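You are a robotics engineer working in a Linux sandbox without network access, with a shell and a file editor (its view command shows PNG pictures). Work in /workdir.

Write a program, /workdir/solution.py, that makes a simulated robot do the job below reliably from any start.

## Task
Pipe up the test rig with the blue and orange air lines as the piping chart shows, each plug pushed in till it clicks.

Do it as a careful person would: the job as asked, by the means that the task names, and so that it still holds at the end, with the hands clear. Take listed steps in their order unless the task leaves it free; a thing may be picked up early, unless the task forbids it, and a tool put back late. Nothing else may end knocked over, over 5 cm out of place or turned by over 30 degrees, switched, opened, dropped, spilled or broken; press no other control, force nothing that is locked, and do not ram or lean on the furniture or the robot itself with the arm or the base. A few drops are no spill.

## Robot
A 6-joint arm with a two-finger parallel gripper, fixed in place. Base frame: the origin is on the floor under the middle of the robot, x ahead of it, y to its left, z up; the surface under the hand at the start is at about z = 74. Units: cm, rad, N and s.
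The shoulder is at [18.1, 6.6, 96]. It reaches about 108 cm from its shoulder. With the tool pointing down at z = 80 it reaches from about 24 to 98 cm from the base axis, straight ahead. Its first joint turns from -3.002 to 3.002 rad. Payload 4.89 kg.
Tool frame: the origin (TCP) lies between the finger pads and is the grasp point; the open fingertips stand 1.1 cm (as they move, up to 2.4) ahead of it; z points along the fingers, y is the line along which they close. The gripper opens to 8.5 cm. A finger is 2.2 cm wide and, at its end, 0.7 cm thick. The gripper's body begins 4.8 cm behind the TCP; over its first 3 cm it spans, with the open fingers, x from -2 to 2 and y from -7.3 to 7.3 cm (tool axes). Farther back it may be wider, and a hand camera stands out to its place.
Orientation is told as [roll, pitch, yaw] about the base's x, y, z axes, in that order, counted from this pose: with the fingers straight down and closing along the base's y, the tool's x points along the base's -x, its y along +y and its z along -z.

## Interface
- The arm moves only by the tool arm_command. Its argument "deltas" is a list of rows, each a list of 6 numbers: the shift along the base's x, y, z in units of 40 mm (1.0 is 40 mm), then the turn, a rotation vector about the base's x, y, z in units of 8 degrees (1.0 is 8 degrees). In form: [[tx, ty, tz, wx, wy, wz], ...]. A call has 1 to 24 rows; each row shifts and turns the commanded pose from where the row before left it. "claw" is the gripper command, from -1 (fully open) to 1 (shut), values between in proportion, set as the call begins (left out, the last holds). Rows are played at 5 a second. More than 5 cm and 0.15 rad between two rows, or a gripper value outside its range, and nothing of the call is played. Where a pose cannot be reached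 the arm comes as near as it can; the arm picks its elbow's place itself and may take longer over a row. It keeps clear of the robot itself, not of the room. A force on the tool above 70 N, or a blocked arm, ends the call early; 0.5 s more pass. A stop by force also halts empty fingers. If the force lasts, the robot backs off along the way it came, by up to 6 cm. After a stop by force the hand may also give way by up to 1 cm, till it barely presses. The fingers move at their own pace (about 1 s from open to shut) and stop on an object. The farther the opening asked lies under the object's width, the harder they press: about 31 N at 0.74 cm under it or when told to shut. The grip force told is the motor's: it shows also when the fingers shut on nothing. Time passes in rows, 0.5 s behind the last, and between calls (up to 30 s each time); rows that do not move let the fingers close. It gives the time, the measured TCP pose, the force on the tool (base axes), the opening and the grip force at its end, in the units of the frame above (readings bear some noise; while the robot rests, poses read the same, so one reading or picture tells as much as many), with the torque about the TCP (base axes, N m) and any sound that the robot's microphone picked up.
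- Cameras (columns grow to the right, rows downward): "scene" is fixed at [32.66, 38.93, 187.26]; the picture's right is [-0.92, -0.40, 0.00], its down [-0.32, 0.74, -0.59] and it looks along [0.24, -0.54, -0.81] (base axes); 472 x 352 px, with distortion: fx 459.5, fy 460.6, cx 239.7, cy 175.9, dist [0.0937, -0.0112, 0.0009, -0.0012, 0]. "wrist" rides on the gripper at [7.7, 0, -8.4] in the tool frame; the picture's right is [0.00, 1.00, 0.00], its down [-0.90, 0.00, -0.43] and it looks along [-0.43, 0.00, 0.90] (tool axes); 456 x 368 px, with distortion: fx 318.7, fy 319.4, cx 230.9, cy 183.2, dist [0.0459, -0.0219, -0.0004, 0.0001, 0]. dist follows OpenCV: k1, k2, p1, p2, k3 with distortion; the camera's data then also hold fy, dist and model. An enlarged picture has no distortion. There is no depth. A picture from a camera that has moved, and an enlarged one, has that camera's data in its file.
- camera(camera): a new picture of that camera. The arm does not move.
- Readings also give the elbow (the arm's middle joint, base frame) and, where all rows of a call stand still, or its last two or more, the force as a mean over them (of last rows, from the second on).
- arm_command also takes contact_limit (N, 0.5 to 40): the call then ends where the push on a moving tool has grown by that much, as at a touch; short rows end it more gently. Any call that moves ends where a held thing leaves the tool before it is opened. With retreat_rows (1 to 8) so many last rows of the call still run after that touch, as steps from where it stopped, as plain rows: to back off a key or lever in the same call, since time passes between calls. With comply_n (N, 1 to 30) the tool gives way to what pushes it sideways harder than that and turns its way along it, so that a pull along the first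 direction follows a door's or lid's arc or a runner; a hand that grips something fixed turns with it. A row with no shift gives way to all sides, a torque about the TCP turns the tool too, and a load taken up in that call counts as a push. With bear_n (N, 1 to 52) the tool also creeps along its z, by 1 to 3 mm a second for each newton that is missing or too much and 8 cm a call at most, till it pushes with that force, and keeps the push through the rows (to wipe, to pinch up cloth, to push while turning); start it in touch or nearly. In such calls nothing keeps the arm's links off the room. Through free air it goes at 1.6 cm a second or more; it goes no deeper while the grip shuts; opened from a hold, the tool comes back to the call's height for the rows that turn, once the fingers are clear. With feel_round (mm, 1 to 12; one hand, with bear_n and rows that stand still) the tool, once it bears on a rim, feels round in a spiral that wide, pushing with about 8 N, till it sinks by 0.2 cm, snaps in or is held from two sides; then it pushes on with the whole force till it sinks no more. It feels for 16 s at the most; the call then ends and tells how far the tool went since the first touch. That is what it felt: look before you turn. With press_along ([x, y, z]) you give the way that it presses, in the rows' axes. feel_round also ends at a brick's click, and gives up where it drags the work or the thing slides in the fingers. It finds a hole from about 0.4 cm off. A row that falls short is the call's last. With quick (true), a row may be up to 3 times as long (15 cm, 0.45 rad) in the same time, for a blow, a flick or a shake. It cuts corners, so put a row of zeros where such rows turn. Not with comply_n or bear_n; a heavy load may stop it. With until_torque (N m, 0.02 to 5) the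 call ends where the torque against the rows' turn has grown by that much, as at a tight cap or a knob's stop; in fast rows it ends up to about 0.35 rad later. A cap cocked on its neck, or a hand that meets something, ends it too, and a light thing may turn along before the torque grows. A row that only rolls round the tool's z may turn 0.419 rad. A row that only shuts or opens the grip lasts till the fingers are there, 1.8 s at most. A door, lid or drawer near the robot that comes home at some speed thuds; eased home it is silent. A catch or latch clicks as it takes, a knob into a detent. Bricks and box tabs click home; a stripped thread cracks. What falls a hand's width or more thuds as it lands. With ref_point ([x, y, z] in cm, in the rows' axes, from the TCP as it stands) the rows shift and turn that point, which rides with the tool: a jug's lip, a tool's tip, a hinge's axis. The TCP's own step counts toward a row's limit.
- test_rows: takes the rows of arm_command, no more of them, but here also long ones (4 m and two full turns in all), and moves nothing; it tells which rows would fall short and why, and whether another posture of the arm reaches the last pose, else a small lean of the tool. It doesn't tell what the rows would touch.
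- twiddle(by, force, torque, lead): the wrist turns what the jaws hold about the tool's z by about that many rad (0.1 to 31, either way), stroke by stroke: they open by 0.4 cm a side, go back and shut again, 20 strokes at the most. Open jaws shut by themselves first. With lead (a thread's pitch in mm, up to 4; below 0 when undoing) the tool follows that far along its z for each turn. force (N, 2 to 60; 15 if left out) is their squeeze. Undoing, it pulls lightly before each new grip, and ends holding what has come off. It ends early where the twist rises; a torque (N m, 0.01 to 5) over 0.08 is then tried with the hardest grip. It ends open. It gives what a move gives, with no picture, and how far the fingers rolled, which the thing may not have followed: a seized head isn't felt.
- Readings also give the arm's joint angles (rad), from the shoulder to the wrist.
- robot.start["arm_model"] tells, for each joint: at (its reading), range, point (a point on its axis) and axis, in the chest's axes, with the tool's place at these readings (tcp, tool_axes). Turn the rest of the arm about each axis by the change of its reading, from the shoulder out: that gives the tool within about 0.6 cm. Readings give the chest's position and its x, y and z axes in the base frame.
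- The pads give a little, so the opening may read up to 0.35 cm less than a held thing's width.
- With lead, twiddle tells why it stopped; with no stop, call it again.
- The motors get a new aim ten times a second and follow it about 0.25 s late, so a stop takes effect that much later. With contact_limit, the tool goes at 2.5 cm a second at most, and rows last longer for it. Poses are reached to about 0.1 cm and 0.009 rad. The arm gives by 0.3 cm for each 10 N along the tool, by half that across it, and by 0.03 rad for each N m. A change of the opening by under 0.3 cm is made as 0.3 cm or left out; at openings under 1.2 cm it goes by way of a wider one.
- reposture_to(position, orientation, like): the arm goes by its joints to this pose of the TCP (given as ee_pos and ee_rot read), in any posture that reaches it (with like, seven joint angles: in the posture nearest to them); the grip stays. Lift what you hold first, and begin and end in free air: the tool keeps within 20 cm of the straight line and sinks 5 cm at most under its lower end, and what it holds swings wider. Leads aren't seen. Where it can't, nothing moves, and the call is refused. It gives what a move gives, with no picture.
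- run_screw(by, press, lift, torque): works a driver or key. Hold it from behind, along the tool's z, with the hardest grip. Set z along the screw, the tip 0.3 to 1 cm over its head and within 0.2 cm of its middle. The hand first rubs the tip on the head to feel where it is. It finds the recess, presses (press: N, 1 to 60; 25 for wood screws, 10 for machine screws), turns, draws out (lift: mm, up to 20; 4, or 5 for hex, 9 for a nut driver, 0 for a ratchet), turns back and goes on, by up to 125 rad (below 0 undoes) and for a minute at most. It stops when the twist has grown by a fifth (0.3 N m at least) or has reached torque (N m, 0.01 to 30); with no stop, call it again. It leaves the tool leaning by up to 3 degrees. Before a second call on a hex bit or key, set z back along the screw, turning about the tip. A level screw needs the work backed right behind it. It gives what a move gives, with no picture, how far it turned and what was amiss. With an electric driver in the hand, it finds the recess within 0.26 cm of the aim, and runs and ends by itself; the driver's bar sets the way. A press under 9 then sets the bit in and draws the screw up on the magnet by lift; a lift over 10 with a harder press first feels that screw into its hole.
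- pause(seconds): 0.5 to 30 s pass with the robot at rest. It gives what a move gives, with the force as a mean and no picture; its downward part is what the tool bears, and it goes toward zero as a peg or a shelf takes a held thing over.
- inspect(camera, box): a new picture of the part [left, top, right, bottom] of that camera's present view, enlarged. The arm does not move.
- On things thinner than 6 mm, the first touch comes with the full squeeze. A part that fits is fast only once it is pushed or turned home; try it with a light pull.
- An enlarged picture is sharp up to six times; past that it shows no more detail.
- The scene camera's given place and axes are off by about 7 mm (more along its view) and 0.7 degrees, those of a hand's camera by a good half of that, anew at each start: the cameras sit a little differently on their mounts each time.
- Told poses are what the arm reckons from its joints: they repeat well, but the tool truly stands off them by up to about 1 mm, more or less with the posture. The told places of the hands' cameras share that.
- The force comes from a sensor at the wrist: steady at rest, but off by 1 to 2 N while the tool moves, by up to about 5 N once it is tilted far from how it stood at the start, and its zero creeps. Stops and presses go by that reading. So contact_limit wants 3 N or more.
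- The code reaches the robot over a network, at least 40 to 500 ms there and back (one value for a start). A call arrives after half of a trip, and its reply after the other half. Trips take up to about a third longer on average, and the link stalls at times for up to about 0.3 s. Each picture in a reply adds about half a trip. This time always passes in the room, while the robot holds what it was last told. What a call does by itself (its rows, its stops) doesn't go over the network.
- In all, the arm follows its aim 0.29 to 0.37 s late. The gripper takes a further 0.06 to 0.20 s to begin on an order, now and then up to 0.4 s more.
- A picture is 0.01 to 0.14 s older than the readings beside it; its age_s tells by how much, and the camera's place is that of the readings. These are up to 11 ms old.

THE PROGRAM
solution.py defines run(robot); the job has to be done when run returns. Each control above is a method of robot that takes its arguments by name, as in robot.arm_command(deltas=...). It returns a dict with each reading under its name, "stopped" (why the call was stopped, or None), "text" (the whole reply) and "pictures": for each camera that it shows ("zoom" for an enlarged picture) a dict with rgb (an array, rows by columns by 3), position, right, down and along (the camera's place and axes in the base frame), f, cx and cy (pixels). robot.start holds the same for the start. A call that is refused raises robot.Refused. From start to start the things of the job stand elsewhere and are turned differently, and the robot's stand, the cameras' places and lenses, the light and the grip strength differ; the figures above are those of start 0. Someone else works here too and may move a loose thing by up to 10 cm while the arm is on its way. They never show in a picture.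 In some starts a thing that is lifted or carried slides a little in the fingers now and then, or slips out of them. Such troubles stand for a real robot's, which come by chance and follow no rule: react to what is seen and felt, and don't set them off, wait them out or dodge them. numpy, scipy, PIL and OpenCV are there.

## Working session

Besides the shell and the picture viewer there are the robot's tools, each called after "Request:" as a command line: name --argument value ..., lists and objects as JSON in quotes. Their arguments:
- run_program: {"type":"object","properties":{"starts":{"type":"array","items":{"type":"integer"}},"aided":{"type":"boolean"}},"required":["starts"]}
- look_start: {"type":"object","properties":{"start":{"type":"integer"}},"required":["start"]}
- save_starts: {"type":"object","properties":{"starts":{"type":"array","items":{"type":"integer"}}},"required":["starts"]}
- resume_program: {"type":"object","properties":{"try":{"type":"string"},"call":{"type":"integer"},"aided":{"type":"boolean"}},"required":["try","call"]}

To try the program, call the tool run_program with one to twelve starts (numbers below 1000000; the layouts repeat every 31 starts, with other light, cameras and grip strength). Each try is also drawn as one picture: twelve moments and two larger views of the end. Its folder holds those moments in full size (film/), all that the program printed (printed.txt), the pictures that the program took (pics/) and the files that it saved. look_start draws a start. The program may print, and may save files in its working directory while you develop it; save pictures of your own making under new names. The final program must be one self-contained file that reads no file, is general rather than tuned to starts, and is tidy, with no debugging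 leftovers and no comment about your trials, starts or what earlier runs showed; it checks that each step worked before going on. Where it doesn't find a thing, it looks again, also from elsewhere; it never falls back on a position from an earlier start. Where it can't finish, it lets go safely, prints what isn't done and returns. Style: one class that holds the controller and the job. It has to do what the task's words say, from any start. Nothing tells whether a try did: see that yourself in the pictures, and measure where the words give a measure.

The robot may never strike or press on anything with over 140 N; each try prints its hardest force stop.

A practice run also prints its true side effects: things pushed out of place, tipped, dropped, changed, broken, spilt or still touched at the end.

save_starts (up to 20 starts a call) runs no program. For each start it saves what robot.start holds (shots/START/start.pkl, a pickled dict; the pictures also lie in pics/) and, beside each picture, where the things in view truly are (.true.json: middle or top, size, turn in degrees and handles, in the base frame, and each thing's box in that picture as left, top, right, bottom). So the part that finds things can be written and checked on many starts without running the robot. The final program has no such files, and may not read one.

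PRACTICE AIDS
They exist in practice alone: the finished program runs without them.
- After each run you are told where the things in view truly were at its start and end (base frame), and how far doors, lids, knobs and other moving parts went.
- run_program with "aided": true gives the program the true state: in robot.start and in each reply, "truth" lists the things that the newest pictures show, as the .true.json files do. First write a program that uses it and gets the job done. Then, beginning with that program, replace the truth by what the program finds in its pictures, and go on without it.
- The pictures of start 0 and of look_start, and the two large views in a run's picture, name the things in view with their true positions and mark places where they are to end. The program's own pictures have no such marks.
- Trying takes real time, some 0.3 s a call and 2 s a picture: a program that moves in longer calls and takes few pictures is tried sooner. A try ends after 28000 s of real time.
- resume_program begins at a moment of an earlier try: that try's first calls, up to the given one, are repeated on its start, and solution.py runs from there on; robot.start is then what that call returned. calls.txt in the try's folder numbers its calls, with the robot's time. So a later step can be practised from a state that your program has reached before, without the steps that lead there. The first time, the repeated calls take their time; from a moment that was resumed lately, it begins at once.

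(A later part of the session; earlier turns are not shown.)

```bash
cd /workdir && ls && wc -l src/*.py && cat src/a_head.py src/b_motion.py
```

```text
build.sh
calib.py
cam.py
draw.py
geo.py
lib0.py
mont.py
old.py
pics
rec.py
runs
shots
solution.py
src
src_old
start0
summ.py
t1.py
t10.py
t11.py
t2.py
t3.py
t4.py
t5.py
t6.py
t7.py
t8.py
t9.py
v
   95 src/a_head.py
  168 src/b_motion.py
  171 src/c_rig.py
  212 src/d_lines.py
   64 src/e_plug.py
  323 src/f_hand.py
  104 src/g_job.py
   91 src/z_dev.py
    4 src/z_main.py
   12 src/z_survey.py
 1244 total
"""Pipes up the test rig as the piping chart shows.

The hand camera finds the rig by its port labels, reads the wiring from the chart and traces
the air lines. Each plug is then picked up, measured in the fingers and pushed in until it
clicks. Lengths are in cm, angles in rad, forces in N.
"""
from collections import defaultdict, namedtuple
from functools import cache
from itertools import combinations, permutations, product, takewhile
from types import SimpleNamespace

import cv2
import numpy as np
from scipy import ndimage
from scipy.optimize import least_squares
from scipy.spatial import KDTree
from scipy.spatial.transform import Rotation

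TABLE_Z = 74.0
INWARD, UP = np.array([1.0, 0.0, 0.0]), np.array([0.0, 0.0, 1.0])
TOOL_DOWN = np.diag([-1.0, 1.0, -1.0])
CAMERA_IN_TOOL = np.array([7.7, 0.0, -8.4])
FINGERTIP = 2.35
FINGER_HALF_WIDTH, FINGER_THICKNESS = 1.1, 0.7
FULL_OPENING, PLUG_OPENING, LINE_OPENING = 8.5, 2.5, 1.5
ARM_STIFFNESS = 30.0
HOVER, CLEAR_HEIGHT, SPARE_REACH = 11.0, 21.0, 0.7
MIDDLE_YAW, WRIST_RANGE = -0.55, 2.8
GUARDED = {"step": 0.5, "contact_limit": 6.0}
# The hand's outline in the tool's frame, from the fingertips up to the camera.
HAND_POINTS = np.array([[x, y, FINGERTIP - back] for back, near, far, half in (
    (0.0, -1.1, 1.1, 2.1), (2.0, -1.1, 1.1, 2.6), (3.8, -1.1, 1.1, 3.0), (4.8, -2.0, 2.0, 3.9),
    (7.1, -2.0, 2.0, 6.0), (10.0, -2.0, 2.0, 7.0), (8.3, 5.0, 10.0, 2.5))
    for x in (near, far) for y in np.linspace(-half, half, 7)])

# The rig's frame: x into the ports, y to the left, origin on the table under the face's middle.
PORT_Y = 28.25 - np.array([0.0, 4.2, 12.5, 16.7, 21.5, 25.7, 30.5, 34.7, 42.5, 46.7, 52.3, 56.5])
PORT_X, PORT_Z, BORE_RADIUS = -0.3, 4.2, 0.31
RIG_HALF_LENGTH, BLOCK_HEIGHT, RIG_HEIGHT, VALVE_X = 34.0, 6.8, 10.0, 1.5
TABLE_FRONT = -33.0
LABEL_Z, LABEL_HALF = 5.9, np.array([1.49, 0.545])

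# The plug's frame: x toward the stem's tip, origin in the middle of its length.
PLUG_HALF, BODY_FRONT, BODY_REAR = 2.3, 0.9, -1.3
BODY_FLAT, BODY_CORNER = 0.7, 0.808
STEM_LENGTH = PLUG_HALF - BODY_FRONT
GRIP_STATION = -0.55
PLUG_SHAPES = [np.array([[x, radius * np.cos(angle), radius * np.sin(angle)] for x, radius in rings
                         for angle in np.arange(sides) * 2 * np.pi / sides])
               for sides, rings in ((6, ((0.9, 0.737), (0.87, 0.794), (-1.29, 0.794), (-1.32, 0.737))),
                                    (20, ((-1.32, 0.52), (-1.6, 0.52), (-2.3, 0.3))),
                                    (20, ((-2.3, 0.18), (-3.2, 0.18))))]
# Discs (station, radius) that cover a plug seen from above.
PLUG_DISCS = np.array([[-1.8, 0.5], [-1.0, 0.8], [-0.2, 0.8], [0.5, 0.8], [1.5, 0.3], [2.0, 0.3]])
LINE_LENGTH, LINE_RADIUS, TRACE_STEP = 42.0, 0.18, 0.5
BLUE, BLACK, ORANGE = -1, 0, 1
COLOUR_NAME = {BLUE: "blue", ORANGE: "orange"}

# The space over the table is carved in cells; the camera looks at it from (x, y, z, pitch, roll).
CELL, PLAN_CORNER, PLAN_SIZE = 0.15, np.array([-45.0, -57.0]), (304, 760)
LEVELS = np.arange(-0.3, 8.0, 0.25)
SURVEY_POSES = [(-38.0, -14.0, 58.0, -0.05, 0.16), (-38.0, 18.0, 58.0, -0.05, -0.2), (-18.0, 3.0, 52.0, 0.23, -0.04)]

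# How far off a plug's pose may be: shifts along its own axes, then turns about them.
DOUBT_ON_TABLE = np.array([1.0, 1.0, 0.1, 0.1, 0.04, 0.3])
DOUBT_ALOFT = np.array([1.0, 1.0, 0.4, 0.3, 0.4, 0.3])
DOUBT_IN_HAND = np.array([0.5, 0.1, 0.5, 0.3, 0.3, 0.02])
SEARCH = [(0.0, 0.0), (0.0, 0.18), (0.0, -0.18), (0.17, 0.08), (-0.17, 0.08), (0.17, -0.1), (-0.17, -0.1),
          (0.0, 0.36), (0.0, -0.36)]
PUSH_FORCES = [20.0, 20.0, 21.0, 24.0, 26.0, 28.0, 28.0]
MAX_ROUNDS = 30

Plug = namedtuple("Plug", "colour position axes score port", defaults=(0.0, None))
Line = namedtuple("Line", "plug mate course")


class PipingJob:
    """The controller and the job."""

    def __init__(self, robot):
        self.robot = robot
        self.state = robot.start
        self.sounds = []
        self.mount = np.zeros(6)
        self.rig = np.zeros(3)
        self.wiring = None
        self.plan = None
        self.heights = None
        self.lines = []
        self.memory = []
        self.occupied = []
        self.clicked = set()
        self.tried = []
        self.attempts = defaultdict(list)

    # ------------------------------------------------------------------ motion

    @staticmethod
    def turn(yaw=0.0, pitch=0.0, roll=0.0):
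        return Rotation.from_euler("xyz", [roll, pitch, yaw]).as_matrix()

    @staticmethod
    def wrap(angle):
        return (angle + np.pi) % (2 * np.pi) - np.pi

    @staticmethod
    def grid(first, second):
        return np.stack(np.meshgrid(first, second, indexing="ij"), -1)

    def from_base(self, point):
        return (np.asarray(point, float) - [self.rig[0], self.rig[1], TABLE_Z]) @ self.turn(self.rig[2])

    @property
    def position(self):
        return self.from_base(self.state["ee_pos"])

    @property
    def axes(self):
        return self.turn(-self.rig[2]) @ self.turn(*self.state["ee_rot"][::-1]) @ TOOL_DOWN

    @property
    def force(self):
        return np.array(self.state.get("mean force", self.state["force"]), float) @ self.turn(self.rig[2])

    def angles(self, axes):
        """The tool's yaw, pitch and roll; the yaw does not wrap within the wrist's range."""
        yaw, pitch, roll = Rotation.from_matrix(axes @ TOOL_DOWN).as_euler("ZYX")
        return np.array([MIDDLE_YAW + self.wrap(yaw - MIDDLE_YAW), pitch, roll])

    def move(self, position, axes=None, step=4.8, rest=1, opening=None, **options):
        """Goes evenly to a pose and rests for some rows; tells whether nothing stopped the arm."""
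        to_base = self.turn(self.rig[2])
        way = to_base @ (position - self.position)
        start = self.angles(self.axes)
        end = start if axes is None else self.angles(axes)
        count = int(np.ceil(max(np.linalg.norm(way) / step, np.linalg.norm(end - start) / 0.105)))
        poses = [to_base @ self.turn(*angles) for angles in np.linspace(start, end, count + 1)]
        rows = [np.r_[way / count / 4.0, Rotation.from_matrix(after @ before.T).as_rotvec() / np.radians(8.0)].tolist()
                for before, after in zip(poses, poses[1:])] + [[0.0] * 6] * rest
        if opening is not None:
            options["claw"] = float(1.0 - 2.0 * opening / FULL_OPENING)
        for first in range(0, len(rows), 24):
            self.state = self.robot.arm_command(deltas=rows[first:first + 24], **options)
            self.sounds.append(str(self.state.get("heard") or ""))
            if self.state["stopped"]:
                return False
        return True

    def shift(self, by, **options):
        return self.move(self.position + by, **options)

    def set_opening(self, opening):
        self.shift(np.zeros(3), rest=3, opening=opening)

    def spare_reach(self, position, axes):
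        """How far the arm is from being stretched out at this pose; below 0 too where the wrist cannot turn so far."""
        model = self.robot.start["arm_model"]
        point, axis = np.array(model["point"]), np.array(model["axis"])
        tool_length = (np.array(model["tcp"]) - point[5]) @ axis[6]
        wrist = np.array(model["tcp"]) - tool_length * axis[6]
        sideways, crank = (wrist - point[0]) @ axis[1], (point[4] - wrist) @ axis[5]
        links = np.linalg.norm(np.cross([point[3] - point[1], point[4] - point[3]], axis[1]), axis=1)
        offset = position - tool_length * axes[:, 2] - self.from_base(point[0] + self.robot.start["chest position"])
        out = np.sqrt(max(offset[0] ** 2 + offset[1] ** 2 - sideways ** 2, 1.0))
        heading = np.arctan2(offset[1], offset[0]) - np.arctan2(sideways, out)
        if abs(self.angles(axes)[0] - heading) > WRIST_RANGE:
            return -10.0
        lean = np.arctan2(axes[:2, 2] @ [np.cos(heading), np.sin(heading)], -axes[2, 2])
        return links.sum() - np.hypot(out - crank * np.cos(lean), offset[2] - crank * np.sin(lean))

    def view_from(self, place, yaw=0.0, pitch=0.0, roll=0.0):
        """Brings the hand camera to a place, or as near as the arm reaches, with the fingers wide open."""
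        axes = self.turn(yaw, pitch, roll) @ TOOL_DOWN
        position = place - axes @ CAMERA_IN_TOOL
        for _ in range(12):
            if self.spare_reach(position, axes) < 2.0:
                position = position + [-0.6, 0.4, -0.7]
        self.move(position, axes, rest=2, opening=FULL_OPENING)

    # ------------------------------------------------------------------ pictures

    @staticmethod
    def as_view(picture):
        axes = np.array([picture["right"], picture["down"], picture["along"]], float)
        return SimpleNamespace(
            rgb=np.asarray(picture["rgb"], np.float32),
            position=np.array(picture["position"], float),
            axes=Rotation.from_matrix(axes).as_matrix(),
            focal=np.array([picture["f"], picture.get("fy", picture["f"])], float),
            centre=np.array([picture["cx"], picture["cy"]], float),
            distortion=np.array(picture.get("dist", np.zeros(5)), float))

    def look(self):
        return self.as_view(self.robot.camera(camera="wrist")["pictures"]["wrist"])

    def enlarge(self, pixels):
        """An enlarged picture of the part of the present view that holds these pixels."""
        size = np.array(self.robot.start["pictures"]["wrist"]["rgb"].shape[1::-1])
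        low, high = np.clip(pixels.min(0), 0, size), np.clip(pixels.max(0), 0, size)
        half = size / 2 * np.clip(((high - low) / size).max(), 1 / 6, 0.9)
        middle = np.clip((low + high) / 2, half, size - half)
        box = np.r_[middle - half, middle + half].round().astype(int).tolist()
        return self.as_view(self.robot.inspect(camera="wrist", box=box)["pictures"]["zoom"])

    def look_at(self, points):
        """An enlarged picture that shows these points."""
        then, now = (self.turn(*state["ee_rot"][::-1]) for state in (self.robot.start, self.state))
        view = self.as_view(self.robot.start["pictures"]["wrist"])
        view.axes = view.axes @ then @ now.T
        view.position = self.state["ee_pos"] + now @ TOOL_DOWN @ CAMERA_IN_TOOL
        return self.enlarge(self.project(view, points).reshape(-1, 2))

    def camera_pose(self, view):
        """The camera's place and axes, corrected for how it sits on its mount."""
        tilt = cv2.Rodrigues(self.mount[3:])[0]
        return self.from_base(view.position + self.mount[:3] @ view.axes), tilt @ view.axes @ self.turn(self.rig[2])

    def pixels_per_cm(self, view, points):
        return view.focal[0] / np.linalg.norm(points - self.camera_pose(view)[0], axis=-1)

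    def project(self, view, points):
        place, axes = self.camera_pose(view)
        local = (np.asarray(points, float) - place) @ axes.T
        flat = np.clip(local[..., :2] / np.maximum(local[..., 2:], 1e-3), -1.4, 1.4)
        x, y = flat[..., 0], flat[..., 1]
        k1, k2, p1, p2, k3 = view.distortion
        r2 = x * x + y * y
        gain = 1 + r2 * (k1 + r2 * (k2 + r2 * k3))
        bent = np.stack([x * gain + 2 * p1 * x * y + p2 * (r2 + 2 * x * x),
                         y * gain + 2 * p2 * x * y + p1 * (r2 + 2 * y * y)], -1)
        return bent * view.focal + view.centre

    def on_table(self, view, pixels):
        """Where the rays of these pixels meet the table."""
        place, axes = self.camera_pose(view)
        flat = (np.asarray(pixels, float).reshape(-1, 1, 2) - view.centre) / view.focal
        flat = cv2.undistortPoints(flat, np.eye(3), view.distortion).reshape(-1, 2)
        rays = np.c_[flat, np.ones(len(flat))] @ axes
        return place - rays * place[2] / np.minimum(rays[:, 2:], -1e-3)

    @staticmethod
    def points(x, y, z):
        return np.stack(np.broadcast_arrays(x, y, z), -1).astype(float)

    @staticmethod
    def sample(image, pixels, outside=np.nan):
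        """The image's values at pixels (column, row) given in an array of any shape."""
        pixels = np.asarray(pixels, float)
        return ndimage.map_coordinates(image, [pixels[..., 1], pixels[..., 0]], order=1, cval=outside)

    @staticmethod
    def white_balance(rgb):
        """The gains that take the light's own colour out of a picture of mostly grey things."""
        pixels = rgb.reshape(-1, 3)[::7] + 1.0
        pixels = pixels[(pixels.max(1) < 1.45 * pixels.min(1)) & (pixels.min(1) > 35) & (pixels.max(1) < 250)]
        return np.median(pixels.mean(1, keepdims=True) / pixels, axis=0) if len(pixels) else np.ones(3)

    def tint(self, rgb):
        """About 1 on orange, -1 on blue and 0 on grey."""
        balanced = rgb * self.white_balance(rgb)
        red, blue = balanced[..., 0], balanced[..., 2]
        return (red - blue) / (red + blue + 40.0) / 0.42
```

```bash
cd /workdir && cat src/d_lines.py
```

```text
    # ------------------------------------------------------------------ plugs and lines on the table

    def paint(self, view):
        """Adds to a view how black, how orange and how blue each of its pixels is."""
        tint, value = self.tint(view.rgb), view.rgb.max(2)
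        width = min(int(3.2 * view.focal[0] / self.camera_pose(view)[0][2]) | 1, 201)
        blue, orange = (np.clip(1.6 * colour * tint - 0.25, 0, 1) for colour in (BLUE, ORANGE))
        blue = cv2.morphologyEx(blue, cv2.MORPH_TOPHAT, np.ones((width, width)))
        ground = cv2.medianBlur(value.astype(np.uint8), width) + 1.0
        black = np.clip(1.7 - 2.0 * value / ground, 0, 1) * (1 - blue) * (1 - orange)
        view.layers = np.dstack([black, orange, blue]).astype(np.float32)
        return view

    def level_maps(self, sights, corner, size, cell):
        """What each sight, the views from one place, shows at a level; NaN where it shows nothing."""
        maps = np.full((len(sights), *size, 3), np.nan, np.float32)
        for shown, views in zip(maps, sights):
            for view in views:
                place, axes = self.camera_pose(view)
                lens = np.vstack([np.c_[np.diag(view.focal), view.centre], UP])
                warp = lens @ axes @ np.c_[[0.0, cell, 0.0], [cell, 0.0, 0.0], corner - place]
                cv2.warpPerspective(view.layers, warp, size[::-1], shown,
                                    cv2.INTER_LINEAR | cv2.WARP_INVERSE_MAP, cv2.BORDER_TRANSPARENT)
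        return maps

    def carve(self, sights):
        """For each colour, how surely it fills each cell over the table, going by three sights."""
        levels = []
        for z in LEVELS:
            maps = self.level_maps(sights, np.r_[PLAN_CORNER, z], PLAN_SIZE, CELL)
            seen = np.isnan(maps[..., :1]).sum(0) < 2
            a, b, c = maps = np.fmin(maps, 1.0)
            middle = np.maximum(np.minimum(a, b), np.minimum(np.maximum(a, b), c))
            filled = (maps[..., BLACK] + maps[..., ORANGE] + maps[..., BLUE]).min(0)
            levels.append(np.minimum(middle, filled[..., None]) * seen)
        return np.moveaxis(np.array(levels), 3, 0)

    def read(self, layer, places, corner=PLAN_CORNER, cell=CELL):
        return self.sample(layer, (places[..., 1::-1] - corner[1::-1]) / cell, 0.0)

    @staticmethod
    def heading(plug):
        return np.arctan2(plug.axes[1, 0], plug.axes[0, 0])

    def match_plug(self, sights, colour, middle, slack):
        """The level plug near a point that fits the sights best."""
        corner, cell = middle - [6.0, 6.0, 0.0], 0.08
        maps = self.level_maps(sights, corner, (151, 151), cell)
        layers = np.nansum(maps, 0) / np.maximum(np.isfinite(maps).sum(0), 1)
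        offsets = self.grid(*[np.arange(-slack, slack + 0.01, 0.15)] * 2).reshape(-1, 2)
        places = middle + np.c_[offsets, np.zeros(len(offsets))]
        turns = Rotation.from_rotvec(np.outer(np.arange(-np.pi, np.pi, np.pi / 36), UP)).as_matrix()

        def mean(layer, along, across):
            spots = np.einsum("hij,nj->hni", turns[:, :2, :2], self.grid(along, across).reshape(-1, 2))
            return self.read(layer, places[:, None, None, :2] + spots, corner, cell).mean(2)

        black, own, other = (layers[..., index] for index in (BLACK, colour, -colour))
        body = mean(own + 0.7 * other, np.linspace(-0.9, 0.9, 5), np.linspace(-0.6, 0.6, 5))
        boot = mean(black + 0.3 * other, [-1.85, -1.6, -1.35], [-0.25, 0.0, 0.25])
        line = np.max([mean(own + 0.5 * other, [-3.1, -2.7], [side]) for side in (-0.3, 0.0, 0.3)], axis=0)
        stem = mean(own, [1.6, 1.9, 2.2], [0.0])
        flanks = mean(own, [-0.8, -0.1, 0.6], [-1.15, 1.15])
        scores = body ** 2 * np.sqrt(boot) * (0.4 + 0.6 * line) * (1 - 0.4 * stem) * (1 - 0.3 * flanks)
        scores *= np.clip(2 * mean(own, [-0.7, 0.3], [-0.4, 0.4]), 0, 1)
        place, turn = np.unravel_index(scores.argmax(), scores.shape)
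        return Plug(colour, places[place], turns[turn], scores[place, turn])

    def seated_plug(self, colour, port):
        return Plug(colour, np.array([PORT_X - BODY_FRONT, PORT_Y[port], PORT_Z]), np.eye(3), 1.0, port)

    def find_plugs(self, sights, space, colour):
        """The plugs of a colour: first those in the ports, then the loose ones, the clearest first."""
        bulk = ndimage.uniform_filter(space[colour], (3, 7, 7))
        places = PLAN_CORNER + CELL * self.grid(*map(np.arange, PLAN_SIZE))
        bulk[:, places[..., 0] > -0.6] = 0.0
        solid, heights = bulk.max(0), LEVELS[ndimage.uniform_filter(bulk ** 2, (1, 13, 13)).argmax(0)]
        found = []
        while solid.max() > 0.45 and len(found) < 24:
            cell = np.unravel_index(solid.argmax(), solid.shape)
            found.append(self.match_plug(sights, colour, np.r_[places[cell], heights[cell]], 0.6))
            solid[np.linalg.norm(places - places[cell], axis=2) < 1.1] = 0.0
        at_ports = bulk[np.abs(LEVELS - PORT_Z).argmin()]
        ports = [port for wire in self.wiring if wire[0] == colour for port in wire[1:]]
        plugs = [self.seated_plug(colour, port) for port in ports
                 if self.read(at_ports, self.points([-1.4, -1.9, -2.4], PORT_Y[port], 0.0)).max() > 0.7]
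        for plug in sorted(found, key=lambda plug: -plug.score):
            offsets = [(plug.position - other.position) @ other.axes for other in plugs]
            if plug.score > 0.25 and not any((np.abs(offset) < [2.0, 1.1, 2.0]).all() for offset in offsets):
                plugs.append(plug)
        return plugs[:len(ports)]

    def trace(self, gain, plug, length):
        """Follows the line from a plug's boot; gives, for each step, the cheapest courses so far.

        Each is a row of x, y, heading, cost and the index of the course that it continues.
        """
        bends = np.array([-0.45, -0.22, -0.08, 0.0, 0.08, 0.22, 0.45])
        start = plug.position - PLUG_HALF * plug.axes[:, 0]
        courses = np.array([[*(start + side * plug.axes[:, 1])[:2], self.heading(plug) + np.pi, 0.0, 0]
                            for side in (-0.2, 0.0, 0.2)])
        history = [courses]
        for _ in range(int(length / TRACE_STEP)):
            headings = (courses[:, 2:3] + bends).ravel()
            parents = np.repeat(np.arange(len(courses)), len(bends))
            places = courses[parents, :2] + TRACE_STEP * np.c_[np.cos(headings), np.sin(headings)]
            costs = (courses[:, 3:4] + 4.0 * bends ** 2).ravel() + 1 - self.read(gain, places)
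            order = np.argsort(costs)
            cells = np.round(np.c_[places / 0.25, self.wrap(headings) / 0.17]) @ [1e6, 1e2, 1.0]
            kept = order[np.sort(np.unique(cells[order], return_index=True)[1])[:1500]]
            courses = np.c_[places, headings, costs, parents][kept]
            history.append(courses)
        return history

    def follow_back(self, history, colour, step, index):
        """The course, as rows of x, y, z and heading, that leads to one entry of a trace."""
        rows = []
        for courses in history[step::-1]:
            rows.insert(0, courses[index])
            index = int(courses[index, 4])
        rows = np.array(rows)
        heights = ndimage.median_filter(self.read(self.heights[colour], rows), 9, mode="nearest")
        return np.c_[rows[:, :2], np.maximum(heights, LINE_RADIUS), ndimage.uniform_filter1d(rows[:, 2], 5)]

    def link(self, first, second, outward, inward):
        """The likeliest line between two plugs, where the traces from both meet half way, and its cost."""
        def features(courses, sense, costs):
            return np.c_[2.0 * courses[:, :2], sense * np.cos(courses[:, 2]), sense * np.sin(courses[:, 2]), np.sqrt(costs)]

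        half = int(LINE_LENGTH / 2 / TRACE_STEP)
        entries = np.array([(step, index) for step in range(half - 16, len(inward)) for index in range(len(inward[step]))])
        courses, extra = np.vstack(inward[half - 16:]), (entries[:, 0] - half) * TRACE_STEP
        costs = courses[:, 3] + np.maximum(-0.2 * extra, 0) + np.maximum(0.5 * (-extra - 3.0), 2.0 * (extra - 2.0)).clip(0)
        distances, nearest = KDTree(features(courses, -2.5, costs)).query(features(outward[half], 2.5, 0 * outward[half][:, 3]))
        costs = outward[half][:, 3] + distances ** 2 - 0.2 * half
        near = self.follow_back(outward, first.colour, half, costs.argmin())
        far = self.follow_back(inward, first.colour, *entries[nearest[costs.argmin()]])[-2::-1]
        course = np.vstack([near, far + [0.0, 0.0, 0.0, np.pi]])
        course[:, 3] = np.unwrap(course[:, 3])
        return costs.min(), Line(first, second, course)

    def guess_line(self, gain, plug):
        """The line of a plug whose mate does not show: that is taken to lie where the trace ends."""
        history = self.trace(gain, plug, LINE_LENGTH)
        course = self.follow_back(history, plug.colour, len(history) - 1, 0)
        axes = self.turn(course[-1, 3])
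        return Line(plug, Plug(plug.colour, course[-1, :3] + PLUG_HALF * axes[:, 0], axes), course)

    @staticmethod
    def reversed_line(line):
        return Line(line.mate, line.plug, line.course[::-1] + [0.0, 0.0, 0.0, np.pi])

    def surprise(self, first, second):
        """How unlike any line of the last survey, or a line laid out ready, these two ends lie."""
        def moved(now, before):
            if now.port is not None or before.port is not None:
                return 0.0 if now.port == before.port else 20.0
            return min(np.linalg.norm(now.position - before.position), 8.0)

        costs = [moved(first, a) + moved(second, b)
                 for ends in self.memory if ends[0].colour == first.colour for a, b in permutations(ends)]
        if first.port is None and second.port is None:
            along, across, _ = np.abs((second.position - first.position) @ first.axes)
            askew = abs(self.wrap(self.heading(first) - self.heading(second)))
            costs.append(3.0 + min(2 * along + max(across - 6.0, 0.0) + 15 * askew, 10.0))
        return min(costs, default=16.0)

    def pair_up(self, plugs, colour):
        """Sorts the plugs of one colour into lines."""
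        covered = np.maximum(self.plan[-colour], self.plan[BLACK])
        gain = cv2.GaussianBlur(np.maximum(self.plan[colour], 0.35 * covered), (0, 0), 0.1 / CELL)
        gain[PLAN_CORNER[0] + CELL * np.arange(len(gain)) < TABLE_FRONT] += 0.4
        gain = np.minimum(gain, 1.0)
        traces = [self.trace(gain, plug, LINE_LENGTH / 2 + 5.0) for plug in plugs]
        links, costs = {}, {}
        for a, b in combinations(range(len(plugs)), 2):
            cost, links[a, b] = self.link(plugs[a], plugs[b], traces[a], traces[b])
            costs[a, b] = min(cost, 30.0) + self.surprise(plugs[a], plugs[b])
        choices = [pairs for count in range(len(plugs) // 2 + 1) for pairs in combinations(costs, count)
                   if len({end for pair in pairs for end in pair}) == 2 * count]
        best = min(choices, key=lambda pairs: sum(costs[pair] - 40.0 for pair in pairs))
        single = set(range(len(plugs))) - {end for pair in best for end in pair}
        lines = [links[pair] for pair in best] + [self.guess_line(gain, plugs[end]) for end in single]
        return lines[:sum(wire[0] == colour for wire in self.wiring)]

    def sort_out(self, sights):
        """Finds the plugs in the ports and on the table, and the courses of the lines between them."""
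        space = self.carve(sights)
        self.plan = space.max(1)
        self.heights = LEVELS[(ndimage.uniform_filter(space, (1, 3, 3, 3)) - 0.015 * LEVELS[:, None, None]).argmax(1)]
        self.lines, self.occupied = [], []
        for colour in (BLUE, ORANGE):
            plugs = self.find_plugs(sights, space, colour)
            lines = self.pair_up(plugs, colour)
            self.occupied += [plug.port for plug in plugs if plug.port is not None]
            self.lines += lines
            if len(plugs) == 2 * len(lines) == sum(2 for wire in self.wiring if wire[0] == colour):
                self.memory = [ends for ends in self.memory if ends[0].colour != colour] + [line[:2] for line in lines]

    def survey(self):
        """Looks over the table from three places; from three others too while a plug is missing."""
        for width, offset in ((44.0, [0.0, 0.0, 0.0]), (56.0, [-3.0, 5.0, 5.0])):
            sights = []
            for *place, pitch, roll in SURVEY_POSES:
                self.view_from(np.add(place, offset), pitch=pitch, roll=roll)
                halves = [self.points([-38.0, -38.0, 0.0, 0.0], [-1.5 * side, width * side] * 2, [0, 0, 5, 5])
                          for side in (-1, 1)]
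                sights.append([self.paint(self.look_at(half)) for half in halves])
            self.sort_out(sights)
            if sum(line.mate.score > 0 for line in self.lines) == len(self.wiring):
                break
```

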